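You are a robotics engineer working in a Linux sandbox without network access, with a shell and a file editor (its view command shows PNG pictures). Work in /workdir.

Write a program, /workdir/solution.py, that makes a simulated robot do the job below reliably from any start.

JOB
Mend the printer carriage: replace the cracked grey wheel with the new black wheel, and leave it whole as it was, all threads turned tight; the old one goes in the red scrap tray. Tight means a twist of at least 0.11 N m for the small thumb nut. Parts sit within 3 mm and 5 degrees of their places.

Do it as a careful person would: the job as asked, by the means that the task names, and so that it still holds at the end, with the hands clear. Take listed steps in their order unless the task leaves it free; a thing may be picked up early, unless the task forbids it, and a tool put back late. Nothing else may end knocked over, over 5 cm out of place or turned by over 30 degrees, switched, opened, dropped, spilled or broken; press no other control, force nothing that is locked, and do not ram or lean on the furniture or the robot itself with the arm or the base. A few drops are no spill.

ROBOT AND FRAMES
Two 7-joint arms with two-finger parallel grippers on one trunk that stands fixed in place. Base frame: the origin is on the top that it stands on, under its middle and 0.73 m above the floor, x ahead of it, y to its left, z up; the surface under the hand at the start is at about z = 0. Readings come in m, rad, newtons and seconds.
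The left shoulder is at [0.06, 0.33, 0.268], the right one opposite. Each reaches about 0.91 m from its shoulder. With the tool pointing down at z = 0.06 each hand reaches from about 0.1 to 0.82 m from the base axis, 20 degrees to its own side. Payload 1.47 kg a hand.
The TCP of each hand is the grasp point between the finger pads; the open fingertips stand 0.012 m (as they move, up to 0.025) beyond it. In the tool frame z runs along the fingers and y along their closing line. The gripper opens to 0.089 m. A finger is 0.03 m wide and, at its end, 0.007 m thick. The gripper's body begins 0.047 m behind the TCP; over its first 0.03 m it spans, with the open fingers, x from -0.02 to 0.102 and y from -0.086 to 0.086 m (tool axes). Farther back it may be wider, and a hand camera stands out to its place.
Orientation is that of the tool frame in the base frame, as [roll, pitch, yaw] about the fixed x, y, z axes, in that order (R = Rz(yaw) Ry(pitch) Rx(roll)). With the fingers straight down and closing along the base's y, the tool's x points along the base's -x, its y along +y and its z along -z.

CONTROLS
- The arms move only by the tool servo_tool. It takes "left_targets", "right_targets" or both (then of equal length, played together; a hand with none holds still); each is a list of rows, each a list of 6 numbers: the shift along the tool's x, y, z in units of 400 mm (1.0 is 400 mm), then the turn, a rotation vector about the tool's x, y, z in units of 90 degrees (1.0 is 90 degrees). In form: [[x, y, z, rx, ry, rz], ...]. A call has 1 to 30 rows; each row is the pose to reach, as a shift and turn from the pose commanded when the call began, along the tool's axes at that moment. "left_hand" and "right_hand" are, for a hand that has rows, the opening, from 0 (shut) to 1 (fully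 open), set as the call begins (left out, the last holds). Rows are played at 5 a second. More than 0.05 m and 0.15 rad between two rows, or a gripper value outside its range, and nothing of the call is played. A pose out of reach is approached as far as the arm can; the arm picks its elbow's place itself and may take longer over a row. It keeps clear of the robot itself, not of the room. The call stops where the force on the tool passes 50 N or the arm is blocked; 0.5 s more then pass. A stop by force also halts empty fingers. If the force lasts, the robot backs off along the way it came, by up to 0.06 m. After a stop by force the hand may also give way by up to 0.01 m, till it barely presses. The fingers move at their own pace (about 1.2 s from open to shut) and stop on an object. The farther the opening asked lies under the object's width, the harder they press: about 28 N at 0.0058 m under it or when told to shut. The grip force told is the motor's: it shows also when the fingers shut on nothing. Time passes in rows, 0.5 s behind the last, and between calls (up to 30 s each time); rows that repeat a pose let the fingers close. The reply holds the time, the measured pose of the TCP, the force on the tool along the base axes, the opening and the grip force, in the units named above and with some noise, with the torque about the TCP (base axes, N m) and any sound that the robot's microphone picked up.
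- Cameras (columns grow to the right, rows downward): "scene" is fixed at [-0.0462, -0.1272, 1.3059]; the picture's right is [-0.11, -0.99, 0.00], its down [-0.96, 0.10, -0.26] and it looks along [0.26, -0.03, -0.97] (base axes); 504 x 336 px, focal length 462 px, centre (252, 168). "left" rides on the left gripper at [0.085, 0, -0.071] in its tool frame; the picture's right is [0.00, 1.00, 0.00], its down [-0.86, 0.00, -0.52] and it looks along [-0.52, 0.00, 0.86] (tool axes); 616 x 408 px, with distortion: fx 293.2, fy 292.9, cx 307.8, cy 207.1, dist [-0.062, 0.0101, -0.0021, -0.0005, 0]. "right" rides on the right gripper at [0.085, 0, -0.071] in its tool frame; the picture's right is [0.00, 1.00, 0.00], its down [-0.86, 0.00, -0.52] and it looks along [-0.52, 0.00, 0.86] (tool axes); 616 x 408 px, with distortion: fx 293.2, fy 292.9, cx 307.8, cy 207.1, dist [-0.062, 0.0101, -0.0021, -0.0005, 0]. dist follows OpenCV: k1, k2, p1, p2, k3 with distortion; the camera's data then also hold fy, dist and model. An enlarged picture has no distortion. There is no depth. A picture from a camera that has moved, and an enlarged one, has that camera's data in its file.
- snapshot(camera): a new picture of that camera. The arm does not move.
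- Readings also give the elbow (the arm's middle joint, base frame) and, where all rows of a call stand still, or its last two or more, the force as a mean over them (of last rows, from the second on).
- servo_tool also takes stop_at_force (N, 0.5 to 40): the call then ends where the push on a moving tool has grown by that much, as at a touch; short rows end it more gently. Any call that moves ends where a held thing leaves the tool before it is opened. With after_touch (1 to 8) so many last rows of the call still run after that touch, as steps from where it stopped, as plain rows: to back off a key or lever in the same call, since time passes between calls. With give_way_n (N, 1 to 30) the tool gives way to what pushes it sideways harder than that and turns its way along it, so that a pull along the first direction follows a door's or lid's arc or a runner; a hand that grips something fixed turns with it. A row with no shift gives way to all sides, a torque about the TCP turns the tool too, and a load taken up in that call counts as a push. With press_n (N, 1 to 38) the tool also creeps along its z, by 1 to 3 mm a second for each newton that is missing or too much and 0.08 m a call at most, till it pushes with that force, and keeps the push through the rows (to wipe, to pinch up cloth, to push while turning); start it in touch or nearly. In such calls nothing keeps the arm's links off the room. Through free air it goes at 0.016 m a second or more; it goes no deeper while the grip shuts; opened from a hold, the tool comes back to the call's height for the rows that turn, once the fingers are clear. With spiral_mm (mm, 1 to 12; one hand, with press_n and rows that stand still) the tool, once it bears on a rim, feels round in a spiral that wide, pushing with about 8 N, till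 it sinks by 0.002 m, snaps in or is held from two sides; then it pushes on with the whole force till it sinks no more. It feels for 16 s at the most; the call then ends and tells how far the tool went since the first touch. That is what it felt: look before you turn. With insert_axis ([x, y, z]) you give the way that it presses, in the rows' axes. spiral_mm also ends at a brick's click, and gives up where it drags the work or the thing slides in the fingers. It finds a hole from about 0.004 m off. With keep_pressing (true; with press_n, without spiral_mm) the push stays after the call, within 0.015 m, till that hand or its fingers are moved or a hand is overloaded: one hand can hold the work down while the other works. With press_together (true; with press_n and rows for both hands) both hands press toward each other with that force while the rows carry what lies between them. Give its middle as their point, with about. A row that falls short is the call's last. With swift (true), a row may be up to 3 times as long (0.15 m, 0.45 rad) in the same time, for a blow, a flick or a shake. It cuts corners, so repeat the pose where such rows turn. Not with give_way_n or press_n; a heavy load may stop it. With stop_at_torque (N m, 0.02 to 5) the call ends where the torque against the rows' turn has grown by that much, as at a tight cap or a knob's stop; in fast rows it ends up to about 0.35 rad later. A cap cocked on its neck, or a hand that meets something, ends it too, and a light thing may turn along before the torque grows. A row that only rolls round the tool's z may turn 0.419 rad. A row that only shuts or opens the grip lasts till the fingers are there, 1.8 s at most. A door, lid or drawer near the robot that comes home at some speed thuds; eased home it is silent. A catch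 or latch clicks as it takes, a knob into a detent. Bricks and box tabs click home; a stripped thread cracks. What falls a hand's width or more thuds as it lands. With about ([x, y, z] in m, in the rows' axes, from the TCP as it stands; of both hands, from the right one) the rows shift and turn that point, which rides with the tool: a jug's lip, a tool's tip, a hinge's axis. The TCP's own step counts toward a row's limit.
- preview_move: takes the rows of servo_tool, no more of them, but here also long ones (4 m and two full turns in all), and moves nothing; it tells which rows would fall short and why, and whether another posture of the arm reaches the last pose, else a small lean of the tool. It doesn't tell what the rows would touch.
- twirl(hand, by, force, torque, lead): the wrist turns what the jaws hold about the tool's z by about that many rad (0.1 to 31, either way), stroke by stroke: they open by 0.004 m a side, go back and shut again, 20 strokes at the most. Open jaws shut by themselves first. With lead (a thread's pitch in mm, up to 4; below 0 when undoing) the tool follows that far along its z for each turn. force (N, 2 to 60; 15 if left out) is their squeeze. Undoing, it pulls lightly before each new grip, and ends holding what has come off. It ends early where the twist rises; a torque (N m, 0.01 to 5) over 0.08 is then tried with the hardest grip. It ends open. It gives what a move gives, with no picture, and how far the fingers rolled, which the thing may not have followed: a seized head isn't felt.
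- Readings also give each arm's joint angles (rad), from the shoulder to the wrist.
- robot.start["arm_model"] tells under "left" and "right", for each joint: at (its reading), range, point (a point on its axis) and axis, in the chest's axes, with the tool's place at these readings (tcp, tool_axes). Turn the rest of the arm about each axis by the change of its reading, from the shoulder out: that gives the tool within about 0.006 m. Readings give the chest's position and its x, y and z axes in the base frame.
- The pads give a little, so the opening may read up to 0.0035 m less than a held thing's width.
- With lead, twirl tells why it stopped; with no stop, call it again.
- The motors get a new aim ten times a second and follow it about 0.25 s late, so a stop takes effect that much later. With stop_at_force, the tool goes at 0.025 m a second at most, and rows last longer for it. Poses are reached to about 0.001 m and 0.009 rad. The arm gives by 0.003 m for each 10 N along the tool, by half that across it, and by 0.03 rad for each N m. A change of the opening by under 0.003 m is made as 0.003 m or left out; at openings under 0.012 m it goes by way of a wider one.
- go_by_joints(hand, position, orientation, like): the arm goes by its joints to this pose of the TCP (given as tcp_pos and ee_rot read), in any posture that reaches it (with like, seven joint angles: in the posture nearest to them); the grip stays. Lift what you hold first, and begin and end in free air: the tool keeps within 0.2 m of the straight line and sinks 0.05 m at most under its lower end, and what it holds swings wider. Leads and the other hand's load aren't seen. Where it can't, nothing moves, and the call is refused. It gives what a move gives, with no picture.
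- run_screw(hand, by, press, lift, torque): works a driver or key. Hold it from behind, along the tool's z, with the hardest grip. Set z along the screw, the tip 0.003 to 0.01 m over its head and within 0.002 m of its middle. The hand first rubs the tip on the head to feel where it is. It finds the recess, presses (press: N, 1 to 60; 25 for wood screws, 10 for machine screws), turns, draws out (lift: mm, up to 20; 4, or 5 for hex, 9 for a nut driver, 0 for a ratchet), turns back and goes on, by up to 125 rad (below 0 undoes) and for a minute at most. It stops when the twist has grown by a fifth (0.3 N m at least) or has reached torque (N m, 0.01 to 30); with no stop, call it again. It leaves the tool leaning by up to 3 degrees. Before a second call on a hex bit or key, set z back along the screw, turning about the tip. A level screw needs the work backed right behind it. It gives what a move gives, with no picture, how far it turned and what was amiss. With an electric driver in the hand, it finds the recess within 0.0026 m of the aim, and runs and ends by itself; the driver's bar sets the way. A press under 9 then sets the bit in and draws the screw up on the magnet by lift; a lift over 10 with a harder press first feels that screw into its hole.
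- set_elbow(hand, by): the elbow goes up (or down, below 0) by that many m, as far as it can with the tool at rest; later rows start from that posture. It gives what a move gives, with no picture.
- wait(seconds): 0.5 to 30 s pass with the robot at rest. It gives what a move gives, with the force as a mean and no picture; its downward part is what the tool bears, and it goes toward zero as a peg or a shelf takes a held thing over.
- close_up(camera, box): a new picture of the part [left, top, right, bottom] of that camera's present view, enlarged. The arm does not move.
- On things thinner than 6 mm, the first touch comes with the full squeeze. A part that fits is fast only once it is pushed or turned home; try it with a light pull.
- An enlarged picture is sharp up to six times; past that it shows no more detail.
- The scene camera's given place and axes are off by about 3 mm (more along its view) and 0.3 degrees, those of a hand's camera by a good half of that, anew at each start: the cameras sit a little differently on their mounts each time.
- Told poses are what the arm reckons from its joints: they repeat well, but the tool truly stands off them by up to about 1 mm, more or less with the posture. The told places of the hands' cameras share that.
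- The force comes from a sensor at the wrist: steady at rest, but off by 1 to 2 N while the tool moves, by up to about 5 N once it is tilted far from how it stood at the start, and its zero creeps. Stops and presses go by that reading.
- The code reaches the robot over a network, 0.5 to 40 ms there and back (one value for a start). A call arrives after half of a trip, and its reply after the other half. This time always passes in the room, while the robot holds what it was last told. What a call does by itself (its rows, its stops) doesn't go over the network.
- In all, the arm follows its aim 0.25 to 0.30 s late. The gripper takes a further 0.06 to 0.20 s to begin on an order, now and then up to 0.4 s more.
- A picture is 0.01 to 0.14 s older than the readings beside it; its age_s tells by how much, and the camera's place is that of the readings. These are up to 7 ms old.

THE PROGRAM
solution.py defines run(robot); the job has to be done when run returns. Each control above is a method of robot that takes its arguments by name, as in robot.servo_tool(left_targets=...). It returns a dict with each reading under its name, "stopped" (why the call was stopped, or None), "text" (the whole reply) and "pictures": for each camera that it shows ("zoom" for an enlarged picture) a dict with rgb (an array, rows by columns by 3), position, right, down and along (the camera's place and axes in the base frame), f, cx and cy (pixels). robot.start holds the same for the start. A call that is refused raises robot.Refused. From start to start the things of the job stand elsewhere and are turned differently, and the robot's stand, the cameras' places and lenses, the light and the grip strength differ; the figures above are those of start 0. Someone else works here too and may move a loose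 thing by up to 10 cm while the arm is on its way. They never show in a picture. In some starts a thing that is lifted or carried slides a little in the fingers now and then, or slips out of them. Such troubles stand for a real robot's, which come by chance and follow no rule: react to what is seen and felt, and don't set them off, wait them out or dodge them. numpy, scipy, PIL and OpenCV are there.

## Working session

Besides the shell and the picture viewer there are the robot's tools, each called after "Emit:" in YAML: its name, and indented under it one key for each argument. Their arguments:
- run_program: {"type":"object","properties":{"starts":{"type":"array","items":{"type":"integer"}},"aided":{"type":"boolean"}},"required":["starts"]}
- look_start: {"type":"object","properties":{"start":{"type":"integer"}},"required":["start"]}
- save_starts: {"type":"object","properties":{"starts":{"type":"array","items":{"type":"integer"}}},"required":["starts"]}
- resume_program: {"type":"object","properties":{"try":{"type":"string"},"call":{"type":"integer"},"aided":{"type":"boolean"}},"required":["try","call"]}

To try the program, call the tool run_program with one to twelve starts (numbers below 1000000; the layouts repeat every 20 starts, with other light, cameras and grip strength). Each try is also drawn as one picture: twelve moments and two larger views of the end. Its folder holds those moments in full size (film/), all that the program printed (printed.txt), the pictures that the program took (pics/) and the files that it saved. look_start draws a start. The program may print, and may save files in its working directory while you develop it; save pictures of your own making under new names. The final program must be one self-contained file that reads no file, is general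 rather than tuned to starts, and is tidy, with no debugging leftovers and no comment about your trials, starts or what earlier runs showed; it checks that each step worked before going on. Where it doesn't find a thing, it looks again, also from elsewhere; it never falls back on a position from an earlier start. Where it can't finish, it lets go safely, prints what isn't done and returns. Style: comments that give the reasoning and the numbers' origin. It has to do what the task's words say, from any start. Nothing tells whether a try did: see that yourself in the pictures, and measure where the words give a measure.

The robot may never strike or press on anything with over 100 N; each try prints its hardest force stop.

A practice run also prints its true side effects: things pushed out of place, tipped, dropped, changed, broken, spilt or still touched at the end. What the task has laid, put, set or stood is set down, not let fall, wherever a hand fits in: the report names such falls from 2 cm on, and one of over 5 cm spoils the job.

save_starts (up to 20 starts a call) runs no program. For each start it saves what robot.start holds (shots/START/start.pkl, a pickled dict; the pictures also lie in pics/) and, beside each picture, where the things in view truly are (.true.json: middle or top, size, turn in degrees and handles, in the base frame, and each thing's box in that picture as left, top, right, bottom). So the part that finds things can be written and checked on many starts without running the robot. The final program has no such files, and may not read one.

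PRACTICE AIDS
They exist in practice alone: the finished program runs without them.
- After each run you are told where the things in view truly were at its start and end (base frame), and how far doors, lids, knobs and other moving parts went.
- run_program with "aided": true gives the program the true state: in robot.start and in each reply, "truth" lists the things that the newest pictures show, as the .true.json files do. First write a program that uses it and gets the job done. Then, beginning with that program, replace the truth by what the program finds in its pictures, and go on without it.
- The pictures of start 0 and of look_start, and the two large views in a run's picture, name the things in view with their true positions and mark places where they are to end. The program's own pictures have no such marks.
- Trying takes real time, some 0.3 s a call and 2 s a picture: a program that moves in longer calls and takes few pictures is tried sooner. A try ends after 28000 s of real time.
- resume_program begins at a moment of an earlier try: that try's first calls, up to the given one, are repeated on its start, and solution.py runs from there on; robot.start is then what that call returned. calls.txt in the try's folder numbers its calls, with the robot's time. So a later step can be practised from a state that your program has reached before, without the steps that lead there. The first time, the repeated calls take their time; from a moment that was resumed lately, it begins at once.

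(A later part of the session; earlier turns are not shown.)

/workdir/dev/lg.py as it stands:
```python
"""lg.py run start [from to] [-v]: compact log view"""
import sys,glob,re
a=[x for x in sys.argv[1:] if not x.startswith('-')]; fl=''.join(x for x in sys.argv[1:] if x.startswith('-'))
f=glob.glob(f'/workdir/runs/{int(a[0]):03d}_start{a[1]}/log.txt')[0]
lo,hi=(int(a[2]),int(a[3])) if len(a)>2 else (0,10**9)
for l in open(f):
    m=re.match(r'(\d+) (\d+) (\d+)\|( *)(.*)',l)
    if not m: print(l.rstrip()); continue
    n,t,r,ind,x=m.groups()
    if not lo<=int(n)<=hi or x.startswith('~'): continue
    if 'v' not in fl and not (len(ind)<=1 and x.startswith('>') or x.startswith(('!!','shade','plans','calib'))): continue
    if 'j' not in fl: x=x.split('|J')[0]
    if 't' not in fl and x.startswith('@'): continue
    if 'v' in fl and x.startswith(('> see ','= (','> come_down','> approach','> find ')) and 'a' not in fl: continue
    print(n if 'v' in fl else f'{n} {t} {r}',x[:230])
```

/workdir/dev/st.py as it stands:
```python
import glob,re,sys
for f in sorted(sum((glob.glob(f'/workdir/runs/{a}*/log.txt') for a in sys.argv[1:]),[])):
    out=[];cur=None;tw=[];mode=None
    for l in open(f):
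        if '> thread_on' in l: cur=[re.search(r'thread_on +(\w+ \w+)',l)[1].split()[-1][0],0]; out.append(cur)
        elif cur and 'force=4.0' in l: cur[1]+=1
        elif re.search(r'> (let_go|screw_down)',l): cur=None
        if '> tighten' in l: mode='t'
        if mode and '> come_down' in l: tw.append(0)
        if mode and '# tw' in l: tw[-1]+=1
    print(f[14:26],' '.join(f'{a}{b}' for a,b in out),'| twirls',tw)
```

Emit:
run_program:
  starts: [46,51,60,61,62,63,65,67,69,76,77,78]
  aided: true

```text
start 46: the program ran to its end; ended at 1463 s after 736 calls; force stops 0; side effects: none; picture: runs/033_start46/film.png
truly, at the start (base frame, m): print head middle [0.343, -0.162, 0.044], turned -107.0 degrees; black wheel middle [0.382, -0.145, 0.059], turned -107.0 degrees; black wheel middle [0.365, -0.198, 0.059], turned -107.0 degrees; back plate middle [0.353, -0.165, 0.07], turned -107.0 degrees; small thumb nut middle [0.332, -0.159, 0.084], turned -107.0 degrees; small thumb nut middle [0.382, -0.145, 0.084], turned -107.0 degrees; small thumb nut middle [0.365, -0.198, 0.084], turned -107.0 degrees; cracked grey wheel middle [0.332, -0.159, 0.059], turned -107.0 degrees; red scrap tray top [0.3, -0.31, 0.004], turned -90.0 degrees; leaflet middle [0.537, -0.102, 0.133], turned -95.0 degrees; red scrap tray middle [0.3, -0.31, 0.012], turned -90.0 degrees; brown flat box left side middle [0.283, -0.588, 0.002], turned to 0.0 degrees (shut 90.0, open 0.0); brown flat box left back ear middle [0.395, -0.588, 0.002], turned to 0.0 degrees (shut 90.0, open 0.0); resin bishop middle [0.445, 0.27, 0.028], turned -180.0 degrees; resin pawn middle [0.37, 0.27, 0.022], turned -180.0 degrees; brown flat box left lid wing middle [0.506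, -0.598, 0.002], turned to 0.0 degrees (shut 90.0, open 0.0)
truly, at the end (base frame, m): print head middle [0.343, -0.161, 0.044], turned -107.0 degrees; black wheel middle [0.333, -0.158, 0.059], turned 0.0 degrees; black wheel middle [0.382, -0.144, 0.059], turned -107.0 degrees; black wheel middle [0.365, -0.197, 0.059], turned -107.0 degrees; back plate middle [0.353, -0.164, 0.07], turned -107.0 degrees; small thumb nut middle [0.333, -0.158, 0.084], turned 74.0 degrees; small thumb nut middle [0.382, -0.144, 0.084], turned 177.0 degrees; small thumb nut middle [0.366, -0.197, 0.084], turned 1.0 degrees; cracked grey wheel middle [0.3, -0.31, 0.009], turned -125.0 degrees; red scrap tray top [0.3, -0.31, 0.004], turned -90.0 degrees; corner post middle [0.305, 0.36, 0.035], turned 0.0 degrees; mold base middle [0.37, 0.53, 0.049], turned -90.0 degrees; top frame middle [0.23, 0.53, 0.016], turned -90.0 degrees; corner post middle [0.24, 0.36, 0.035], turned 90.0 degrees; brown flat box left side middle [0.283, -0.588, 0.002], turned to 0.0 degrees (shut 90.0, open 0.0); leaflet middle [0.589, 0.53, 0.133], turned -90.0 degrees
truly, parts that move: brown flat box left side turns from 90 (shut) to 0 (open) degrees: 0 at the start, 0 to 0 on the way, 0 at the end; brown flat box left back ear turns from 90 (shut) to 0 (open) degrees: 0 at the start, 0 to 0 on the way, 0 at the end; brown flat box left lid wing turns from 90 (shut) to 0 (open) degrees: 0 at the start, 0 to 0 on the way, 0 at the end; brown flat box back wall turns from 90 (shut) to 0 (open) degrees: -0 at the start, -0 to -0 on the way, -0 at the end; brown flat box left front ear turns from 90 (shut) to 0 (open) degrees: -0 at the start, -0 to -0 on the way, -0 at the end
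Mishap: the thumb nut 2 doesn't get tight.
The new wheel is on, the nuts are tight, and the old wheel is in the tray.
calls 736 clock 1462.6 real 4698

start 51: the program ran to its end; ended at 1304 s after 704 calls; force stops 0; side effects: none; picture: runs/033_start51/film.png
truly, at the start (base frame, m): print head middle [0.158, 0.003, 0.044], turned -90.0 degrees; black wheel middle [0.27, -0.062, 0.005], turned -33.0 degrees; black wheel middle [0.19, 0.031, 0.059], turned -90.0 degrees; black wheel middle [0.19, -0.025, 0.059], turned -90.0 degrees; back plate middle [0.168, 0.003, 0.07], turned -90.0 degrees; small thumb nut middle [0.147, 0.003, 0.084], turned -90.0 degrees; small thumb nut middle [0.19, 0.031, 0.084], turned -90.0 degrees; small thumb nut middle [0.19, -0.025, 0.084], turned -90.0 degrees; cracked grey wheel middle [0.147, 0.003, 0.059], turned -90.0 degrees; red scrap tray top [0.26, -0.145, 0.004], turned -93.0 degrees; leaflet middle [0.524, -0.094, 0.133], turned -86.0 degrees; red scrap tray middle [0.26, -0.145, 0.012], turned -93.0 degrees; resin pawn middle [0.37, 0.27, 0.022], turned 180.0 degrees; corner post middle [0.305, 0.295, 0.035], turned -90.0 degrees; resin bishop middle [0.445, 0.27, 0.028], turned 180.0 degrees; corner post middle [0.24, 0.295, 0.035], turned -90.0 degrees
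truly, at the end (base frame, m): print head middle [0.158, 0.002, 0.044], turned -90.0 degrees; black wheel middle [0.147, 0.002, 0.059], turned -44.0 degrees; black wheel middle [0.19, 0.03, 0.059], turned -90.0 degrees; black wheel middle [0.19, -0.026, 0.059], turned -90.0 degrees; back plate middle [0.169, 0.002, 0.07], turned -90.0 degrees; small thumb nut middle [0.147, 0.002, 0.084], turned 151.0 degrees; small thumb nut middle [0.19, 0.03, 0.084], turned -171.0 degrees; small thumb nut middle [0.19, -0.026, 0.084], turned 0.0 degrees; cracked grey wheel middle [0.259, -0.145, 0.009], turned -68.0 degrees; red scrap tray top [0.26, -0.145, 0.004], turned -93.0 degrees; corner post middle [0.305, 0.36, 0.035], turned 0.0 degrees; mold base middle [0.37, 0.53, 0.049], turned -90.0 degrees; top frame middle [0.23, 0.53, 0.016], turned -90.0 degrees; corner post middle [0.24, 0.36, 0.035], turned 90.0 degrees; brown flat box left side middle [0.283, -0.588, 0.002], turned to 0.0 degrees (shut 90.0, open 0.0); leaflet middle [0.589, 0.53, 0.133], turned -90.0 degrees
truly, parts that move: brown flat box left side turns from 90 (shut) to 0 (open) degrees: 0 at the start, 0 to 0 on the way, 0 at the end; brown flat box left back ear turns from 90 (shut) to 0 (open) degrees: 0 at the start, 0 to 0 on the way, 0 at the end; brown flat box left front ear turns from 90 (shut) to 0 (open) degrees: -0 at the start, -0 to -0 on the way, -0 at the end; brown flat box left lid wing turns from 90 (shut) to 0 (open) degrees: 0 at the start, 0 to 0 on the way, 0 at the end
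Mishap: the thumb nut 1 slipped out of the fingers.
Mishap: the fingers didn't shut on the thumb nut 3.
The new wheel is on, the nuts are tight, and the old wheel is in the tray.
calls 704 clock 1303.7 real 3379

start 60: the program ran to its end; ended at 1276 s after 642 calls; force stops 0; side effects: none; picture: runs/033_start60/film.png
truly, at the start (base frame, m): print head middle [0.306, -0.085, 0.044], turned -32.0 degrees; black wheel middle [0.097, 0.053, 0.005], turned -124.0 degrees; black wheel middle [0.3, -0.043, 0.059], turned -32.0 degrees; black wheel middle [0.347, -0.073, 0.059], turned -32.0 degrees; back plate middle [0.312, -0.077, 0.07], turned -32.0 degrees; small thumb nut middle [0.3, -0.095, 0.084], turned -32.0 degrees; small thumb nut middle [0.3, -0.043, 0.084], turned -32.0 degrees; small thumb nut middle [0.347, -0.073, 0.084], turned -32.0 degrees; cracked grey wheel middle [0.3, -0.095, 0.059], turned -32.0 degrees; red scrap tray top [0.302, -0.234, 0.004], turned 37.0 degrees; leaflet middle [0.562, -0.246, 0.133], turned -100.0 degrees; resin bishop middle [0.445, 0.27, 0.028], turned -180.0 degrees; red scrap tray middle [0.302, -0.234, 0.012], turned 37.0 degrees; resin pawn middle [0.37, 0.27, 0.022], turned -180.0 degrees; corner post middle [0.305, 0.295, 0.035], turned -90.0 degrees; resin rook middle [0.425, 0.345, 0.025], turned -180.0 degrees
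truly, at the end (base frame, m): print head middle [0.307, -0.085, 0.044], turned -32.0 degrees; black wheel middle [0.302, -0.094, 0.059], turned -95.0 degrees; black wheel middle [0.301, -0.043, 0.059], turned -33.0 degrees; black wheel middle [0.348, -0.073, 0.059], turned -31.0 degrees; back plate middle [0.313, -0.076, 0.07], turned -33.0 degrees; small thumb nut middle [0.302, -0.094, 0.084], turned 29.0 degrees; small thumb nut middle [0.301, -0.043, 0.084], turned 149.0 degrees; small thumb nut middle [0.348, -0.073, 0.084], turned 45.0 degrees; cracked grey wheel middle [0.303, -0.235, 0.009], turned 23.0 degrees; red scrap tray top [0.302, -0.234, 0.004], turned 37.0 degrees; corner post middle [0.305, 0.36, 0.035], turned 0.0 degrees; mold base middle [0.37, 0.53, 0.049], turned -90.0 degrees; top frame middle [0.23, 0.53, 0.016], turned -90.0 degrees; corner post middle [0.24, 0.36, 0.035], turned 90.0 degrees; brown flat box left side middle [0.283, -0.588, 0.002], turned to 0.0 degrees (shut 90.0, open 0.0); leaflet middle [0.589, 0.53, 0.133], turned -90.0 degrees
truly, parts that move: brown flat box left back ear turns from 90 (shut) to 0 (open) degrees: 0 at the start, 0 to 0 on the way, 0 at the end; brown flat box left side turns from 90 (shut) to 0 (open) degrees: 0 at the start, 0 to 0 on the way, 0 at the end; brown flat box left front ear turns from 90 (shut) to 0 (open) degrees: -0 at the start, -0 to -0 on the way, -0 at the end; brown flat box left lid wing turns from 90 (shut) to 0 (open) degrees: 0 at the start, 0 to 0 on the way, 0 at the end
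The new wheel is on, the nuts are tight, and the old wheel is in the tray.
calls 642 clock 1276.4 real 3951

start 61: the program ran to its end; ended at 1694 s after 851 calls; force stops 0; side effects: none; picture: runs/033_start61/film.png
truly, at the start (base frame, m): print head middle [0.21, -0.011, 0.044], turned -49.0 degrees; black wheel middle [0.333, -0.068, 0.005], turned 130.0 degrees; black wheel middle [0.216, 0.031, 0.059], turned -49.0 degrees; black wheel middle [0.253, -0.011, 0.059], turned -49.0 degrees; back plate middle [0.218, -0.004, 0.07], turned -49.0 degrees; small thumb nut middle [0.202, -0.018, 0.084], turned -49.0 degrees; small thumb nut middle [0.216, 0.031, 0.084], turned -49.0 degrees; small thumb nut middle [0.253, -0.011, 0.084], turned -49.0 degrees; cracked grey wheel middle [0.202, -0.018, 0.059], turned -49.0 degrees; red scrap tray top [0.336, -0.215, 0.004], turned 67.0 degrees; leaflet middle [0.559, -0.177, 0.133], turned -91.0 degrees; red scrap tray middle [0.336, -0.215, 0.012], turned 67.0 degrees; resin pawn middle [0.37, 0.27, 0.022], turned 180.0 degrees; corner post middle [0.305, 0.295, 0.035], turned -90.0 degrees; resin bishop middle [0.445, 0.27, 0.028], turned 180.0 degrees; corner post middle [0.24, 0.295, 0.035], turned -90.0 degrees
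truly, at the end (base frame, m): print head middle [0.212, -0.009, 0.044], turned -49.0 degrees; black wheel middle [0.204, -0.016, 0.059], turned 131.0 degrees; black wheel middle [0.218, 0.033, 0.059], turned -49.0 degrees; black wheel middle [0.254, -0.009, 0.059], turned -49.0 degrees; back plate middle [0.22, -0.003, 0.07], turned -49.0 degrees; small thumb nut middle [0.203, -0.016, 0.084], turned 92.0 degrees; small thumb nut middle [0.218, 0.033, 0.084], turned 149.0 degrees; small thumb nut middle [0.254, -0.009, 0.084], turned -6.0 degrees; cracked grey wheel middle [0.336, -0.217, 0.009], turned -56.0 degrees; red scrap tray top [0.336, -0.215, 0.004], turned 67.0 degrees; corner post middle [0.305, 0.36, 0.035], turned 0.0 degrees; mold base middle [0.37, 0.53, 0.049], turned -90.0 degrees; top frame middle [0.23, 0.53, 0.016], turned -90.0 degrees; corner post middle [0.24, 0.36, 0.035], turned 90.0 degrees; brown flat box left side middle [0.283, -0.588, 0.002], turned to 0.0 degrees (shut 90.0, open 0.0); leaflet middle [0.589, 0.53, 0.133], turned -90.0 degrees
truly, parts that move: brown flat box left side turns from 90 (shut) to 0 (open) degrees: 0 at the start, 0 to 0 on the way, 0 at the end; brown flat box left back ear turns from 90 (shut) to 0 (open) degrees: 0 at the start, 0 to 0 on the way, 0 at the end; brown flat box left front ear turns from 90 (shut) to 0 (open) degrees: -0 at the start, -0 to -0 on the way, -0 at the end; brown flat box left lid wing turns from 90 (shut) to 0 (open) degrees: 0 at the start, 0 to 0 on the way, 0 at the end
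Mishap: the back plate isn't down on its seat.
Mishap: the thumb nut 1 doesn't get tight.
Mishap: the thumb nut 1 doesn't get tight.
Mishap: the thumb nut 2 doesn't get tight.
The new wheel is on, the nuts are tight, and the old wheel is in the tray.
calls 851 clock 1694.5 real 6006

start 62: the program ran to its end; ended at 1168 s after 627 calls; force stops 0; side effects: none; picture: runs/033_start62/film.png
truly, at the start (base frame, m): print head middle [0.552, -0.031, 0.044], turned 169.0 degrees; black wheel middle [0.396, -0.046, 0.005], turned 87.0 degrees; spacer middle [0.573, -0.068, 0.05], turned 169.0 degrees; black wheel middle [0.573, -0.068, 0.059], turned 169.0 degrees; spacer middle [0.518, -0.057, 0.05], turned 169.0 degrees; black wheel middle [0.518, -0.057, 0.059], turned 169.0 degrees; back plate middle [0.55, -0.041, 0.07], turned 169.0 degrees; small thumb nut middle [0.554, -0.02, 0.084], turned 169.0 degrees; small thumb nut middle [0.573, -0.068, 0.084], turned 169.0 degrees; small thumb nut middle [0.518, -0.057, 0.084], turned 169.0 degrees; cracked grey wheel middle [0.554, -0.02, 0.059], turned 169.0 degrees; red scrap tray top [0.272, 0.004, 0.004], turned -1.0 degrees; leaflet middle [0.365, -0.255, 0.133], turned 177.0 degrees; red scrap tray middle [0.272, 0.004, 0.012], turned -1.0 degrees; resin bishop middle [0.77, -0.145, 0.028], turned 90.0 degrees; resin pawn middle [0.77, -0.07, 0.022], turned 90.0 degrees
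truly, at the end (base frame, m): print head middle [0.553, -0.03, 0.044], turned 168.0 degrees; black wheel middle [0.555, -0.02, 0.059], turned 61.0 degrees; black wheel middle [0.574, -0.067, 0.059], turned 168.0 degrees; black wheel middle [0.519, -0.056, 0.059], turned 168.0 degrees; back plate middle [0.551, -0.04, 0.07], turned 168.0 degrees; small thumb nut middle [0.556, -0.019, 0.084], turned 43.0 degrees; small thumb nut middle [0.574, -0.067, 0.084], turned 39.0 degrees; small thumb nut middle [0.519, -0.056, 0.084], turned -20.0 degrees; cracked grey wheel middle [0.273, 0.004, 0.009], turned -125.0 degrees; red scrap tray top [0.272, 0.004, 0.004], turned -1.0 degrees; leaflet middle [0.365, -0.255, 0.133], turned 177.0 degrees
truly, parts that move: brown flat box left side turns from 90 (shut) to 0 (open) degrees: 0 at the start, 0 to 0 on the way, 0 at the end; brown flat box left back ear turns from 90 (shut) to 0 (open) degrees: 0 at the start, 0 to 0 on the way, 0 at the end; brown flat box left front ear turns from 90 (shut) to 0 (open) degrees: -0 at the start, -0 to -0 on the way, -0 at the end; brown flat box left lid wing turns from 90 (shut) to 0 (open) degrees: 0 at the start, 0 to 0 on the way, 0 at the end
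Mishap: the thumb nut 2 isn't down on its seat.
The new wheel is on, the nuts are tight, and the old wheel is in the tray.
calls 627 clock 1167.8 real 3484

start 63: the program ran to its end; ended at 1551 s after 755 calls; force stops 1, the hardest at 50 N; side effects: none; picture: runs/033_start63/film.png
truly, at the start (base frame, m): print head middle [0.346, -0.1, 0.044], turned -128.0 degrees; black wheel middle [0.152, -0.199, 0.005], turned -86.0 degrees; black wheel middle [0.389, -0.098, 0.059], turned -128.0 degrees; spacer middle [0.354, -0.142, 0.05], turned -128.0 degrees; black wheel middle [0.354, -0.142, 0.059], turned -128.0 degrees; back plate middle [0.355, -0.107, 0.07], turned -128.0 degrees; small thumb nut middle [0.338, -0.093, 0.084], turned -128.0 degrees; small thumb nut middle [0.389, -0.098, 0.084], turned -128.0 degrees; small thumb nut middle [0.354, -0.142, 0.084], turned -128.0 degrees; cracked grey wheel middle [0.338, -0.093, 0.059], turned -128.0 degrees; red scrap tray top [0.408, -0.26, 0.004], turned -33.0 degrees; red scrap tray middle [0.408, -0.26, 0.012], turned -33.0 degrees; leaflet middle [0.583, -0.207, 0.133], turned -91.0 degrees; brown flat box left back ear middle [0.395, -0.688, 0.002], turned to 0.0 degrees (shut 90.0, open 0.0); brown flat box left lid wing middle [0.506, -0.698, 0.002], turned to 0.0 degrees (shut 90.0, open 0.0); resin bishop middle [0.445, 0.17, 0.028], turned -180.0 degrees
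truly, at the end (base frame, m): print head middle [0.346, -0.1, 0.044], turned -128.0 degrees; black wheel middle [0.337, -0.094, 0.059], turned -94.0 degrees; black wheel middle [0.388, -0.098, 0.059], turned -128.0 degrees; black wheel middle [0.354, -0.142, 0.059], turned -128.0 degrees; back plate middle [0.354, -0.106, 0.07], turned -128.0 degrees; small thumb nut middle [0.337, -0.093, 0.084], turned 44.0 degrees; small thumb nut middle [0.388, -0.098, 0.084], turned 140.0 degrees; small thumb nut middle [0.354, -0.142, 0.084], turned -5.0 degrees; cracked grey wheel middle [0.409, -0.261, 0.009], turned -168.0 degrees; red scrap tray top [0.408, -0.26, 0.004], turned -33.0 degrees; mold base middle [0.37, 0.43, 0.049], turned -90.0 degrees; top frame middle [0.23, 0.43, 0.016], turned -90.0 degrees; leaflet middle [0.589, 0.43, 0.133], turned -90.0 degrees; corner post middle [0.305, 0.26, 0.035], turned 0.0 degrees; corner post middle [0.24, 0.26, 0.035], turned 90.0 degrees; brown flat box left back ear middle [0.395, -0.688, 0.002], turned to 0.0 degrees (shut 90.0, open 0.0)
truly, parts that move: brown flat box left back ear turns from 90 (shut) to 0 (open) degrees: 0 at the start, 0 to 0 on the way, 0 at the end; brown flat box left lid wing turns from 90 (shut) to 0 (open) degrees: 0 at the start, 0 to 0 on the way, 0 at the end; brown flat box left side turns from 90 (shut) to 0 (open) degrees: 0 at the start, 0 to 0 on the way, 0 at the end; brown flat box left front ear turns from 90 (shut) to 0 (open) degrees: -0 at the start, -0 to -0 on the way, -0 at the end
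Mishap: the black wheel slipped out of the fingers.
Mishap: the thumb nut 1 doesn't get tight.
The new wheel is on, the nuts are tight, and the old wheel is in the tray.
calls 755 clock 1551.0 real 5373

start 65: the program ran to its end; ended at 1288 s after 662 calls; force stops 0; side effects: none; picture: runs/033_start65/film.png
truly, at the start (base frame, m): print head middle [0.326, -0.181, 0.044], turned -50.0 degrees; black wheel middle [0.261, -0.073, 0.005], turned 63.0 degrees; black wheel middle [0.333, -0.139, 0.059], turned -50.0 degrees; black wheel middle [0.369, -0.182, 0.059], turned -50.0 degrees; back plate middle [0.335, -0.174, 0.07], turned -50.0 degrees; small thumb nut middle [0.318, -0.188, 0.084], turned -50.0 degrees; small thumb nut middle [0.333, -0.139, 0.084], turned -50.0 degrees; small thumb nut middle [0.369, -0.182, 0.084], turned -50.0 degrees; cracked grey wheel middle [0.318, -0.188, 0.059], turned -50.0 degrees; red scrap tray top [0.274, -0.328, 0.004], turned -152.0 degrees; red scrap tray middle [0.274, -0.328, 0.012], turned -152.0 degrees; resin bishop middle [0.445, 0.17, 0.028], turned 180.0 degrees; leaflet middle [0.546, -0.26, 0.133], turned -99.0 degrees; resin pawn middle [0.37, 0.17, 0.022], turned 180.0 degrees; corner post middle [0.305, 0.195, 0.035], turned -90.0 degrees; resin rook middle [0.425, 0.245, 0.025], turned 180.0 degrees
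truly, at the end (base frame, m): print head middle [0.327, -0.18, 0.044], turned -50.0 degrees; black wheel middle [0.318, -0.187, 0.059], turned -40.0 degrees; black wheel middle [0.333, -0.138, 0.059], turned -50.0 degrees; black wheel middle [0.369, -0.181, 0.059], turned -50.0 degrees; back plate middle [0.334, -0.174, 0.07], turned -50.0 degrees; small thumb nut middle [0.318, -0.187, 0.084], turned -16.0 degrees; small thumb nut middle [0.333, -0.138, 0.084], turned -146.0 degrees; small thumb nut middle [0.369, -0.181, 0.084], turned -140.0 degrees; cracked grey wheel middle [0.274, -0.329, 0.009], turned 33.0 degrees; red scrap tray top [0.274, -0.328, 0.004], turned -152.0 degrees; mold base middle [0.37, 0.43, 0.049], turned -90.0 degrees; top frame middle [0.23, 0.43, 0.016], turned -90.0 degrees; leaflet middle [0.589, 0.43, 0.133], turned -90.0 degrees; red scrap tray middle [0.274, -0.328, 0.012], turned -152.0 degrees; corner post middle [0.305, 0.26, 0.035], turned 0.0 degrees; corner post middle [0.24, 0.26, 0.035], turned 90.0 degrees
truly, parts that move: brown flat box left side turns from 90 (shut) to 0 (open) degrees: 0 at the start, 0 to 0 on the way, 0 at the end; brown flat box left back ear turns from 90 (shut) to 0 (open) degrees: 0 at the start, 0 to 0 on the way, 0 at the end; brown flat box left front ear turns from 90 (shut) to 0 (open) degrees: -0 at the start, -0 to -0 on the way, -0 at the end
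Mishap: the thumb nut 3 isn't down on its seat.
The new wheel is on, the nuts are tight, and the old wheel is in the tray.
calls 662 clock 1288.5 real 3643

start 67: the program ran to its end; ended at 1259 s after 670 calls; force stops 0; side effects: none; picture: runs/033_start67/film.png
truly, at the start (base frame, m): print head middle [0.2, -0.076, 0.044], turned -55.0 degrees; black wheel middle [0.175, 0.109, 0.005], turned -151.0 degrees; black wheel middle [0.21, -0.035, 0.059], turned -55.0 degrees; black wheel middle [0.242, -0.081, 0.059], turned -55.0 degrees; back plate middle [0.209, -0.07, 0.07], turned -55.0 degrees; small thumb nut middle [0.191, -0.083, 0.084], turned -55.0 degrees; small thumb nut middle [0.21, -0.035, 0.084], turned -55.0 degrees; small thumb nut middle [0.242, -0.081, 0.084], turned -55.0 degrees; cracked grey wheel middle [0.191, -0.083, 0.059], turned -55.0 degrees; red scrap tray top [0.339, -0.182, 0.004], turned 158.0 degrees; leaflet middle [0.52, -0.003, 0.133], turned -93.0 degrees; red scrap tray middle [0.339, -0.182, 0.012], turned 158.0 degrees; brown flat box left lid wing middle [0.456, -0.548, 0.002], turned to 0.0 degrees (shut 90.0, open 0.0); brown flat box left back ear middle [0.345, -0.538, 0.002], turned to 0.0 degrees (shut 90.0, open 0.0); resin bishop middle [0.395, 0.32, 0.028], turned 180.0 degrees; brown flat box lid middle [0.452, -0.65, 0.002], turned to 0.0 degrees (shut 90.0, open 0.0)
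truly, at the end (base frame, m): print head middle [0.201, -0.074, 0.044], turned -55.0 degrees; spacer middle [0.193, -0.081, 0.05], turned -54.0 degrees; black wheel middle [0.193, -0.08, 0.059], turned -175.0 degrees; spacer middle [0.211, -0.033, 0.05], turned -55.0 degrees; black wheel middle [0.211, -0.033, 0.059], turned -55.0 degrees; spacer middle [0.243, -0.078, 0.05], turned -55.0 degrees; black wheel middle [0.243, -0.078, 0.059], turned -55.0 degrees; back plate middle [0.21, -0.068, 0.07], turned -55.0 degrees; small thumb nut middle [0.192, -0.08, 0.084], turned 100.0 degrees; small thumb nut middle [0.212, -0.033, 0.084], turned 20.0 degrees; small thumb nut middle [0.244, -0.079, 0.084], turned -43.0 degrees; cracked grey wheel middle [0.339, -0.182, 0.009], turned -60.0 degrees; red scrap tray top [0.339, -0.182, 0.004], turned 158.0 degrees; corner post middle [0.255, 0.41, 0.035], turned 0.0 degrees; leaflet middle [0.539, 0.58, 0.133], turned -90.0 degrees; resin rook middle [0.375, 0.395, 0.025], turned 180.0 degrees
truly, parts that move: brown flat box left lid wing turns from 90 (shut) to 0 (open) degrees: 0 at the start, 0 to 0 on the way, 0 at the end; brown flat box left back ear turns from 90 (shut) to 0 (open) degrees: 0 at the start, 0 to 0 on the way, 0 at the end; brown flat box lid turns from 90 (shut) to 0 (open) degrees: 0 at the start, 0 to 0 on the way, 0 at the end; brown flat box left side turns from 90 (shut) to 0 (open) degrees: 0 at the start, 0 to 0 on the way, 0 at the end; brown flat box back wall turns from 90 (shut) to 0 (open) degrees: -0 at the start, -0 to -0 on the way, -0 at the end; brown flat box left front ear turns from 90 (shut) to 0 (open) degrees: -0 at the start, -0 to -0 on the way, -0 at the end; brown flat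 box front wall turns from 90 (shut) to 0 (open) degrees: -0 at the start, -0 to -0 on the way, -0 at the end
Mishap: the thumb nut 3 slipped out of the fingers.
Mishap: the left hand can't get at the carriage.
The new wheel is on, the nuts are tight, and the old wheel is in the tray.
calls 670 clock 1259.3 real 3100

start 69: the program ran to its end; ended at 1260 s after 651 calls; force stops 0; side effects: none; picture: runs/033_start69/film.png
truly, at the start (base frame, m): print head middle [0.381, -0.098, 0.044], turned -160.0 degrees; black wheel middle [0.392, 0.041, 0.005], turned -126.0 degrees; black wheel middle [0.418, -0.119, 0.059], turned -160.0 degrees; black wheel middle [0.365, -0.137, 0.059], turned -160.0 degrees; back plate middle [0.385, -0.108, 0.07], turned -160.0 degrees; small thumb nut middle [0.377, -0.088, 0.084], turned -160.0 degrees; small thumb nut middle [0.418, -0.119, 0.084], turned -160.0 degrees; small thumb nut middle [0.365, -0.137, 0.084], turned -160.0 degrees; cracked grey wheel middle [0.377, -0.088, 0.059], turned -160.0 degrees; red scrap tray top [0.24, -0.087, 0.004], turned -179.0 degrees; leaflet middle [0.571, 0.011, 0.133], turned -92.0 degrees; red scrap tray middle [0.24, -0.087, 0.012], turned -179.0 degrees; brown flat box left back ear middle [0.395, -0.488, 0.002], turned to 0.0 degrees (shut 90.0, open 0.0); brown flat box left side middle [0.283, -0.488, 0.002], turned to 0.0 degrees (shut 90.0, open 0.0); brown flat box left lid wing middle [0.506, -0.498, 0.002], turned to 0.0 degrees (shut 90.0, open 0.0); resin pawn middle [0.37, 0.37, 0.022], turned 180.0 degrees
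truly, at the end (base frame, m): print head middle [0.382, -0.097, 0.044], turned -160.0 degrees; black wheel middle [0.378, -0.086, 0.059], turned 144.0 degrees; black wheel middle [0.419, -0.117, 0.059], turned -160.0 degrees; black wheel middle [0.367, -0.136, 0.059], turned -160.0 degrees; back plate middle [0.386, -0.107, 0.07], turned -160.0 degrees; small thumb nut middle [0.379, -0.086, 0.084], turned -27.0 degrees; small thumb nut middle [0.419, -0.117, 0.084], turned 90.0 degrees; small thumb nut middle [0.367, -0.136, 0.084], turned 134.0 degrees; cracked grey wheel middle [0.242, -0.086, 0.009], turned -101.0 degrees; red scrap tray top [0.24, -0.087, 0.004], turned -179.0 degrees; corner post middle [0.24, 0.46, 0.035], turned 90.0 degrees; corner post middle [0.305, 0.395, 0.035], turned -90.0 degrees; corner post middle [0.24, 0.395, 0.035], turned -90.0 degrees; resin rook middle [0.425, 0.445, 0.025], turned 180.0 degrees; brown flat box left side middle [0.283, -0.488, 0.002], turned to 0.0 degrees (shut 90.0, open 0.0); brown flat box left back ear middle [0.395, -0.488, 0.002], turned to 0.0 degrees (shut 90.0, open 0.0)
truly, parts that move: brown flat box left back ear turns from 90 (shut) to 0 (open) degrees: 0 at the start, 0 to 0 on the way, 0 at the end; brown flat box left side turns from 90 (shut) to 0 (open) degrees: 0 at the start, 0 to 0 on the way, 0 at the end; brown flat box left lid wing turns from 90 (shut) to 0 (open) degrees: 0 at the start, 0 to 0 on the way, 0 at the end; brown flat box back wall turns from 90 (shut) to 0 (open) degrees: -0 at the start, -0 to -0 on the way, -0 at the end; brown flat box left front ear turns from 90 (shut) to 0 (open) degrees: -0 at the start, -0 to -0 on the way, -0 at the end
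Mishap: no hand has a clear way to hold the carriage.
The new wheel is on, the nuts are tight, and the old wheel is in the tray.
calls 651 clock 1260.1 real 3837

start 76: the program ran to its end; ended at 1848 s after 945 calls; force stops 0; side effects: none; picture: runs/033_start76/film.png
truly, at the start (base frame, m): print head middle [0.214, 0.15, 0.044], turned -136.0 degrees; black wheel middle [0.339, -0.004, 0.005], turned -169.0 degrees; back plate middle [0.221, 0.142, 0.07], turned -136.0 degrees; small thumb nut middle [0.206, 0.158, 0.084], turned -136.0 degrees; small thumb nut middle [0.256, 0.146, 0.084], turned -136.0 degrees; small thumb nut middle [0.216, 0.107, 0.084], turned -136.0 degrees; cracked grey wheel middle [0.206, 0.158, 0.059], turned -136.0 degrees; red scrap tray top [0.193, -0.048, 0.004], turned 132.0 degrees; leaflet middle [0.501, 0.094, 0.133], turned -92.0 degrees; resin bishop middle [0.395, 0.42, 0.028], turned 180.0 degrees; resin rook middle [0.375, 0.495, 0.025], turned 180.0 degrees; resin pawn middle [0.32, 0.42, 0.022], turned 180.0 degrees; leaflet middle [0.539, 0.68, 0.133], turned -90.0 degrees; mold base middle [0.32, 0.68, 0.049], turned -90.0 degrees; red scrap tray middle [0.193, -0.048, 0.012], turned 132.0 degrees
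truly, at the end (base frame, m): print head middle [0.402, 0.183, 0.044], turned 137.0 degrees; black wheel middle [0.409, 0.191, 0.059], turned 53.0 degrees; black wheel middle [0.4, 0.141, 0.059], turned 137.0 degrees; black wheel middle [0.359, 0.179, 0.059], turned 136.0 degrees; back plate middle [0.395, 0.176, 0.07], turned 137.0 degrees; small thumb nut middle [0.409, 0.191, 0.084], turned -78.0 degrees; small thumb nut middle [0.4, 0.141, 0.084], turned 78.0 degrees; small thumb nut middle [0.359, 0.179, 0.084], turned -57.0 degrees; cracked grey wheel middle [0.194, -0.049, 0.009], turned -119.0 degrees; red scrap tray top [0.193, -0.048, 0.004], turned 132.0 degrees; corner post middle [0.255, 0.51, 0.035], turned 0.0 degrees; corner post middle [0.255, 0.445, 0.035], turned -90.0 degrees; resin rook middle [0.375, 0.495, 0.025], turned 180.0 degrees; resin pawn middle [0.32, 0.42, 0.022], turned 180.0 degrees; corner post middle [0.19, 0.51, 0.035], turned 90.0 degrees; resin bishop middle [0.395, 0.42, 0.028], turned 180.0 degrees
truly, parts that move: brown flat box left back ear turns from 90 (shut) to 0 (open) degrees: 0 at the start, 0 to 0 on the way, 0 at the end; brown flat box back wall turns from 90 (shut) to 0 (open) degrees: -0 at the start, -0 to -0 on the way, -0 at the end; brown flat box left side turns from 90 (shut) to 0 (open) degrees: 0 at the start, 0 to 0 on the way, 0 at the end; brown flat box left lid wing turns from 90 (shut) to 0 (open) degrees: 0 at the start, 0 to 0 on the way, 0 at the end; brown flat box left front ear turns from 90 (shut) to 0 (open) degrees: -0 at the start, -0 to -0 on the way, -0 at the end; brown flat box lid turns from 90 (shut) to 0 (open) degrees: 0 at the start, 0 to 0 on the way, 0 at the end
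Mishap: no hand has a clear way to hold the carriage.
Mishap: no hand has a clear way to hold the carriage.
Mishap: the thumb nut 2 doesn't get tight.
Mishap: the thumb nut 2 doesn't get tight.
Mishap: the carriage isn't back in its place.
Mishap: the carriage isn't back in its place.
Mishap: the carriage isn't back in its place.
Mishap: the carriage isn't back in its place.
Mishap: the carriage isn't back in its place.
Mishap: the carriage isn't back in its place.
Mishap: the carriage isn't back in its place.
Mishap: the carriage isn't back in its place.
Mishap: the carriage isn't back in its place.
Not done: put the carriage back in its place; see that the cracked wheel is in the tray.
calls 945 clock 1847.8 real 10430

start 77: the program ran to its end; ended at 1178 s after 622 calls; force stops 0; side effects: none; picture: runs/033_start77/film.png
truly, at the start (base frame, m): print head middle [0.357, -0.099, 0.044], turned -124.0 degrees; black wheel middle [0.155, -0.108, 0.005], turned -127.0 degrees; black wheel middle [0.399, -0.094, 0.059], turned -124.0 degrees; black wheel middle [0.368, -0.14, 0.059], turned -124.0 degrees; back plate middle [0.366, -0.105, 0.07], turned -124.0 degrees; small thumb nut middle [0.348, -0.093, 0.084], turned -124.0 degrees; small thumb nut middle [0.399, -0.094, 0.084], turned -124.0 degrees; small thumb nut middle [0.368, -0.14, 0.084], turned -124.0 degrees; cracked grey wheel middle [0.348, -0.093, 0.059], turned -124.0 degrees; leaflet middle [0.54, -0.09, 0.133], turned -89.0 degrees; resin bishop middle [0.395, 0.22, 0.028], turned 180.0 degrees; red scrap tray middle [0.195, -0.265, 0.012], turned -138.0 degrees; resin rook middle [0.375, 0.295, 0.025], turned 180.0 degrees; brown flat box left back ear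 middle [0.345, -0.638, 0.002], turned to 0.0 degrees (shut 90.0, open 0.0); brown flat box left lid wing middle [0.456, -0.648, 0.002], turned to 0.0 degrees (shut 90.0, open 0.0); brown flat box left side middle [0.233, -0.638, 0.002], turned to 0.0 degrees (shut 90.0, open 0.0)
truly, at the end (base frame, m): print head middle [0.359, -0.097, 0.044], turned -124.0 degrees; black wheel middle [0.351, -0.091, 0.059], turned -157.0 degrees; black wheel middle [0.402, -0.091, 0.059], turned -124.0 degrees; black wheel middle [0.37, -0.137, 0.059], turned -124.0 degrees; back plate middle [0.367, -0.102, 0.07], turned -124.0 degrees; small thumb nut middle [0.35, -0.09, 0.084], turned -50.0 degrees; small thumb nut middle [0.401, -0.091, 0.084], turned 112.0 degrees; small thumb nut middle [0.37, -0.138, 0.084], turned 2.0 degrees; cracked grey wheel middle [0.196, -0.267, 0.009], turned 131.0 degrees; red scrap tray top [0.195, -0.265, 0.004], turned -138.0 degrees; leaflet middle [0.539, 0.48, 0.133], turned -90.0 degrees; mold base middle [0.32, 0.48, 0.049], turned -90.0 degrees; top frame middle [0.18, 0.48, 0.016], turned -90.0 degrees; corner post middle [0.255, 0.31, 0.035], turned 0.0 degrees; brown flat box left back ear middle [0.345, -0.638, 0.002], turned to 0.0 degrees (shut 90.0, open 0.0); resin rook middle [0.375, 0.295, 0.025], turned 180.0 degrees
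truly, parts that move: brown flat box left back ear turns from 90 (shut) to 0 (open) degrees: 0 at the start, 0 to 0 on the way, 0 at the end; brown flat box left lid wing turns from 90 (shut) to 0 (open) degrees: 0 at the start, 0 to 0 on the way, 0 at the end; brown flat box left side turns from 90 (shut) to 0 (open) degrees: 0 at the start, 0 to 0 on the way, 0 at the end; brown flat box left front ear turns from 90 (shut) to 0 (open) degrees: -0 at the start, -0 to -0 on the way, -0 at the end; brown flat box back wall turns from 90 (shut) to 0 (open) degrees: -0 at the start, -0 to -0 on the way, -0 at the end
The new wheel is on, the nuts are tight, and the old wheel is in the tray.
calls 621 clock 1178.3 real 3502

start 78: the program ran to its end; ended at 1269 s after 662 calls; force stops 0; side effects: none; picture: runs/033_start78/film.png
truly, at the start (base frame, m): print head middle [0.288, -0.098, 0.044], turned -85.0 degrees; black wheel middle [0.133, -0.191, 0.005], turned 50.0 degrees; black wheel middle [0.318, -0.067, 0.059], turned -85.0 degrees; spacer middle [0.323, -0.123, 0.05], turned -85.0 degrees; black wheel middle [0.323, -0.123, 0.059], turned -85.0 degrees; back plate middle [0.299, -0.097, 0.07], turned -85.0 degrees; small thumb nut middle [0.277, -0.099, 0.084], turned -85.0 degrees; small thumb nut middle [0.318, -0.067, 0.084], turned -85.0 degrees; small thumb nut middle [0.323, -0.123, 0.084], turned -85.0 degrees; cracked grey wheel middle [0.277, -0.099, 0.059], turned -85.0 degrees; red scrap tray top [0.213, -0.281, 0.004], turned -179.0 degrees; leaflet middle [0.494, -0.244, 0.133], turned -96.0 degrees; red scrap tray middle [0.213, -0.281, 0.012], turned -179.0 degrees; brown flat box left back ear middle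 [0.395, -0.688, 0.002], turned to 0.0 degrees (shut 90.0, open 0.0); resin pawn middle [0.37, 0.17, 0.022], turned -180.0 degrees; resin bishop middle [0.445, 0.17, 0.028], turned -180.0 degrees
truly, at the end (base frame, m): print head middle [0.289, -0.098, 0.044], turned -84.0 degrees; black wheel middle [0.278, -0.099, 0.059], turned 62.0 degrees; black wheel middle [0.317, -0.066, 0.059], turned -84.0 degrees; black wheel middle [0.323, -0.122, 0.059], turned -84.0 degrees; back plate middle [0.299, -0.097, 0.07], turned -84.0 degrees; small thumb nut middle [0.278, -0.099, 0.084], turned 44.0 degrees; small thumb nut middle [0.318, -0.066, 0.084], turned 155.0 degrees; small thumb nut middle [0.323, -0.122, 0.084], turned -41.0 degrees; cracked grey wheel middle [0.213, -0.282, 0.009], turned -78.0 degrees; red scrap tray top [0.213, -0.281, 0.004], turned -179.0 degrees; mold base middle [0.37, 0.43, 0.049], turned -90.0 degrees; top frame middle [0.23, 0.43, 0.016], turned -90.0 degrees; leaflet middle [0.589, 0.43, 0.133], turned -90.0 degrees; corner post middle [0.305, 0.26, 0.035], turned 0.0 degrees; leaflet middle [0.494, -0.244, 0.133], turned -96.0 degrees; corner post middle [0.24, 0.26, 0.035], turned 90.0 degrees
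truly, parts that move: brown flat box left back ear turns from 90 (shut) to 0 (open) degrees: 0 at the start, 0 to 0 on the way, 0 at the end; brown flat box left side turns from 90 (shut) to 0 (open) degrees: 0 at the start, 0 to 0 on the way, 0 at the end; brown flat box left front ear turns from 90 (shut) to 0 (open) degrees: -0 at the start, -0 to -0 on the way, -0 at the end; brown flat box left lid wing turns from 90 (shut) to 0 (open) degrees: 0 at the start, 0 to 0 on the way, 0 at the end
The new wheel is on, the nuts are tight, and the old wheel is in the tray.
calls 662 clock 1269.4 real 3670
```

```bash
cd /workdir; python dev/st.py 033; n=$(grep -m1 '50 N\|passe' runs/033_start63/log.txt | cut -d' ' -f1); echo $n; python dev/lg.py 033 63 $((n-14)) $((n+4)) -v | cut -c1-250
```

```text
033_start46/ w1 p2 n1 n1 n1 | twirls [0, 1, 16, 1, 1, 0]
033_start51/ w2 p2 n0 n1 n1 n1 | twirls [1, 1, 1, 0]
033_start60/ w1 p1 n1 n1 n1 | twirls [1, 6, 5, 0]
033_start61/ w1 p2 n1 n1 n1 | twirls [16, 16, 3, 16, 3, 1, 0]
033_start62/ w1 p2 n1 n1 n1 | twirls [1, 1, 1, 0]
033_start63/ w1 p2 n1 n1 n1 | twirls [0, 16, 16, 1, 4, 0]
033_start65/ w1 p1 n1 n1 n1 | twirls [1, 1, 1, 0]
033_start67/ w2 p2 n1 n1 n1 | twirls [1, 1, 1, 0]
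033_start69/ w1 p2 n1 n1 n1 | twirls [9, 1, 1, 0]
033_start76/ w2 p1 n1 n1 n1 | twirls [4, 16, 16, 6, 15]
033_start77/ w2 p2 n1 n1 n1 | twirls [1, 4, 1, 0]
033_start78/ w2 p2 n1 n1 n1 | twirls [1, 13, 1, 0]
438
424 # se r force=4.0 n=9 P 333.4,-104.8,113.4 48 F 0.2,0.3,-0.5 T -0.01 w 0.0216 stopped in row 6 (right hand): the force on the tool changed by as much as was asked; the commanded pose now lies on the row's line, as far along as the 
425 # se r n=8 mm=3 n=3 P 334.1,-107.0,106.2 48 F 0.3,-0.3,7.2 T 0.01 w 0.0216 the right tool went since the first touch: [0.0002, -0.0025, -0.003] 
426 # se r n=3 P 334.2,-107.0,106.2 48 F 2.3,1.3,7.5 T 0.0 w 0.0216  
427 # se r n=1 P 332.6,-108.0,106.3 47 F 1.6,1.9,2.9 T -0.01 w 0.0216  
427 > screw_down  thumb nut 1
427 > run_nut  thumb nut 1 34.6991 0.0004
428 # se r hand=0.225 n=12 P 333.1,-107.3,105.3 -122 F 2.1,1.2,4.6 T 0.01 w 0.0216  
429 # se r hand=0.315 n=18 P 331.3,-109.7,103.2 -161 F 0.5,0.2,-0.1 T -0.01 w 0.0276  
430 # se r hand=0.225 n=18 P 331.2,-108.7,102.3 -122 F -0.5,0.6,-0.2 T 0.01 w 0.0216  
431 # se r hand=0.315 n=18 P 331.0,-109.5,102.3 -161 F 0.5,0.7,-0.1 T -0.01 w 0.0276  
432 # se r hand=0.225 n=18 P 331.2,-108.9,101.4 -122 F 1.2,0.6,-0.1 T -0.01 w 0.0216  
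433 # se r hand=0.315 n=18 P 331.2,-109.4,102.2 -161 F 0.3,0.2,-0.1 T -0.01 w 0.0276  
434 # se r hand=0.225 n=18 P 331.0,-109.1,101.1 -122 F -1.0,0.9,1.4 T -0.02 w 0.0216  
435 # se r hand=0.315 n=18 P 330.8,-109.6,100.9 -161 F 0.3,-0.1,-0.4 T -0.01 w 0.0276  
436 # se r hand=0.225 n=18 P 330.8,-109.4,101.3 -122 F -0.1,-1.4,3.6 T 0.05 w 0.0216  
437 # se r hand=0.315 n=18 P 331.1,-109.5,101.0 -161 F 1.0,-0.1,1.5 T 0.0 w 0.0279  
438 # se r hand=0.225 n=18 P 331.4,-109.5,101.2 -161 F 1.1,0.7,0.1 T -0.02 w 0.0216 stops so far: 1, the hardest at 50 N stopped in row 5 (right hand): the force on the tool passed its limit at 50 N (the readings are from after the st
438 = True
438 > run_nut  thumb nut 1 12.0000 0.0012 0.1000
439 # se r torque=0.04 hand=0.225 n=29 P 331.4,-109.3,101.3 -161 F 0.5,0.3,0.1 T -0.05 w 0.0216 stops so far: 1, the hardest at 50 N stopped in row 6 (right hand): the torque grew by the amount asked; the commanded pose is now the mea
439 = True
440 # se r hand=0.36 n=1 P 331.3,-109.4,101.1 -161 F 0.3,0.3,-0.1 T -0.02 w 0.0315 stops so far: 1, the hardest at 50 N 
440 > let_go 
441 # se r hand=0.382 n=1 P 331.3,-109.4,101.1 -161 F 0.3,0.3,-0.2 T -0.02 w 0.0348 stops so far: 1, the hardest at 50 N 
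442 # se r n=1 P 331.0,-109.8,121.9 -161 F 0.1,0.2,-0.1 T -0.02 w 0.0348 stops so far: 1, the hardest at 50 N 
```

```bash
cd /workdir; n=$(grep -m1 'thread_on  thumb nut 2' runs/033_start46/log.txt | cut -d' ' -f1); python dev/lg.py 033 46 $((n+3)) $((n+50)) -v -t | sed -E 's/(pl|he|wh|GW|tr) [-0-9,]+\/[-0-9]+ ?//g' | cut -c1-190
```

```text
473 @ clos l nu 279,-120,84/67 nu 278,-111,148/160 nu 360,1,7/58 
473 fit 279.1,-120.2,-0.0 234.5 d 0.2,0.4,-0.0,0.0,0.0,0.3 s 0.82
474 # se l n=2 P 330.3,-121.9,169.4 -51 F -1.3,-0.2,-0.4 T -0.01 w 0.0215  
475 # se l n=2 P 330.5,-122.2,128.4 -51 F -1.0,0.0,-0.5 T 0.0 w 0.0215  
476 # se l force=8 n=1 P 330.4,-121.9,128.5 -51 F -1.0,-0.2,-0.5 T -0.01 w 0.0215  
477 # se l force=8 n=1 P 330.4,-121.9,128.5 -51 F -1.0,-0.2,-0.5 T -0.01 w 0.0215  
477 > see_in_hand 
478 @ clos l nu 279,-120,84/67 nu 331,-122,107/160 nu 360,1,7/58 
478 fit 329.8,-122.0,100.1 39.5 d -0.7,-0.1,0.1,3.1,5.7,0.0 s 0.96
478 = True
479 # se l force=6 n=1 P 330.7,-121.7,117.7 -50 F -1.1,-0.4,-0.6 T -0.01 w 0.0215  
480 # se l force=6 n=1 P 330.7,-121.8,118.0 -50 F -1.1,-0.2,-0.7 T -0.01 w 0.0215  
481 # se l force=4.0 n=9 P 330.8,-122.3,114.0 -50 F -1.0,-0.2,-0.6 T -0.01 w 0.0215 stopped in row 6 (left hand): the force on the tool changed by as much as was asked; the commanded pose no
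482 # se l n=8 mm=3 n=3 P 332.9,-122.7,107.2 -51 F -1.5,0.3,7.1 T 0.0 w 0.0215 the left tool went since the first touch: [0.0016, -0.0001, -0.0028] 
483 # se l n=3 P 332.9,-122.8,107.2 -51 F -3.7,0.2,7.6 T -0.02 w 0.0215  
484 # se l n=1 P 332.8,-122.8,107.2 -51 F -3.0,-0.4,4.3 T -0.03 w 0.0215  
484 > screw_down  thumb nut 2
484 > run_nut  thumb nut 2 34.6991 0.0004
485 # se l hand=0.225 n=12 P 333.9,-121.9,106.5 145 F -1.6,-0.9,3.9 T 0.01 w 0.0215  
486 # se l hand=0.315 n=18 P 334.5,-120.4,103.2 106 F -0.7,0.1,-0.3 T -0.01 w 0.0275  
487 # se l hand=0.225 n=18 P 334.5,-119.9,103.1 145 F -1.7,0.4,3.0 T 0.0 w 0.0215  
488 # se l hand=0.315 n=18 P 334.4,-120.4,102.7 106 F -0.9,-0.2,-0.3 T -0.01 w 0.0275  
489 # se l hand=0.225 n=18 P 334.0,-120.6,102.1 145 F -0.1,0.0,-0.6 T -0.02 w 0.0215  
490 # se l hand=0.315 n=18 P 335.0,-120.7,102.0 106 F -0.8,-0.2,-0.3 T -0.01 w 0.0275  
491 # se l hand=0.225 n=18 P 333.8,-120.7,101.3 145 F -1.0,0.1,0.4 T 0.01 w 0.0215  
492 # se l hand=0.315 n=18 P 333.8,-120.8,101.1 106 F -0.8,-0.3,-0.2 T -0.02 w 0.0275  
493 # se l hand=0.225 n=18 P 334.5,-120.9,101.3 145 F -1.3,1.0,2.8 T 0.04 w 0.0215  
494 # se l hand=0.315 n=18 P 334.3,-120.2,101.1 106 F -0.9,-0.2,-0.4 T -0.02 w 0.0275  
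495 # se l hand=0.225 n=18 P 334.5,-120.4,101.0 145 F -0.4,0.9,2.5 T 0.02 w 0.0215  
496 # se l hand=0.315 n=14 P 334.5,-120.2,100.6 5 F -0.8,-0.3,-0.5 T -0.02 w 0.0281  
497 # se l hand=0.225 n=14 P 334.1,-121.9,101.2 145 F -0.9,-1.0,3.6 T 0.04 w 0.0215  
497 = False
497 > run_nut  thumb nut 2 12.0000 0.0012 0.1000
498 # se l hand=0.315 n=17 P 334.0,-120.7,99.0 97 F -1.0,-0.3,-0.5 T -0.02 w 0.0275  
499 # se l torque=0.04 hand=0.225 n=29 P 334.5,-121.0,98.7 -46 F -1.2,-0.5,-0.4 T -0.01 w 0.0197  
500 # se l torque=0.04 hand=0.225 n=28 P 333.8,-120.7,96.8 171 F -1.0,-0.3,-0.6 T -0.02 w 0.0197  
501 # se l torque=0.04 hand=0.225 n=9 P 333.5,-120.7,97.0 136 F -0.8,-0.3,-0.7 T -0.01 w 0.0197  
502 # se l hand=0.315 n=18 P 333.7,-121.0,98.7 98 F -0.5,-0.5,-0.4 T -0.01 w 0.0275  
503 # se l torque=0.04 hand=0.225 n=29 P 333.9,-120.7,97.2 -46 F -0.7,-0.4,-0.5 T -0.01 w 0.0197  
504 # se l torque=0.04 hand=0.225 n=28 P 334.3,-120.5,97.0 171 F -0.6,-0.5,-0.6 T -0.01 w 0.0197  
505 # se l torque=0.04 hand=0.225 n=9 P 334.4,-120.3,97.1 137 F -0.4,-0.5,-0.4 T -0.01 w 0.0197  
506 # se l hand=0.315 n=7 P 334.2,-120.8,97.7 -177 F -0.6,-0.4,-0.6 T -0.02 w 0.0275  
507 # se l torque=0.04 hand=0.225 n=13 P 333.8,-121.0,96.5 137 F -0.7,-0.4,-0.7 T -0.01 w 0.0197  
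507 = False
508 # se l hand=0.36 n=1 P 333.9,-121.0,96.4 137 F -0.7,-0.4,-0.7 T -0.02 w 0.0316  
508 > let_go 
509 # se l hand=0.382 n=1 P 333.9,-121.0,96.4 137 F -0.7,-0.4,-0.7 T -0.02 w 0.0348  
510 # se l n=1 P 333.7,-120.9,116.8 137 F -0.7,-0.4,-0.7 T -0.02 w 0.0348  
511 # se l n=1 P 333.3,-120.2,144.3 137 F -0.7,-0.4,-0.8 T -0.01 w 0.0348  
512 # se l hand=0.391 n=1 P 333.2,-120.0,170.3 137 F -0.8,-0.5,-0.5 T -0.01 w 0.0348  
513 # se l hand=0.391 n=2 P 325.1,-148.2,169.9 150 F -0.4,-0.3,-0.4 T -0.01 w 0.0348  
514 @ clos l nu 344,-159,84/122 nu 375,-118,85/-31 nu 360,1,7/58 
514 fit 294.2,-106.1,-0.0 223.7 d 13.1,14.9,-0.0,0.0,0.0,-188.4 s 0.12
515 # se l hand=1.0 n=4 P 324.4,-148.4,299.7 150 F -0.6,-0.5,-0.8 T -0.02 w 0.0887  
516 # se l hand=1.0 n=2 P 281.4,-120.8,300.4 150 F -0.6,-0.4,-0.3 T -0.02 w 0.0887  
517 @ snap l nu 344,-159,84/122 nu 375,-118,85/-31 nu 360,1,7/58 
518 # se l hand=1.0 n=9 P 280.6,-121.4,300.2 -150 F -0.6,-0.4,-0.6 T -0.02 w 0.0887  
519 @ snap l nu 344,-159,84/122 nu 375,-118,85/-31 nu 360,1,7/58 
520 # se l hand=1.0 n=9 P 280.6,-121.4,300.0 -90 F -0.8,-0.3,-0.4 T -0.02 w 0.0887  
```

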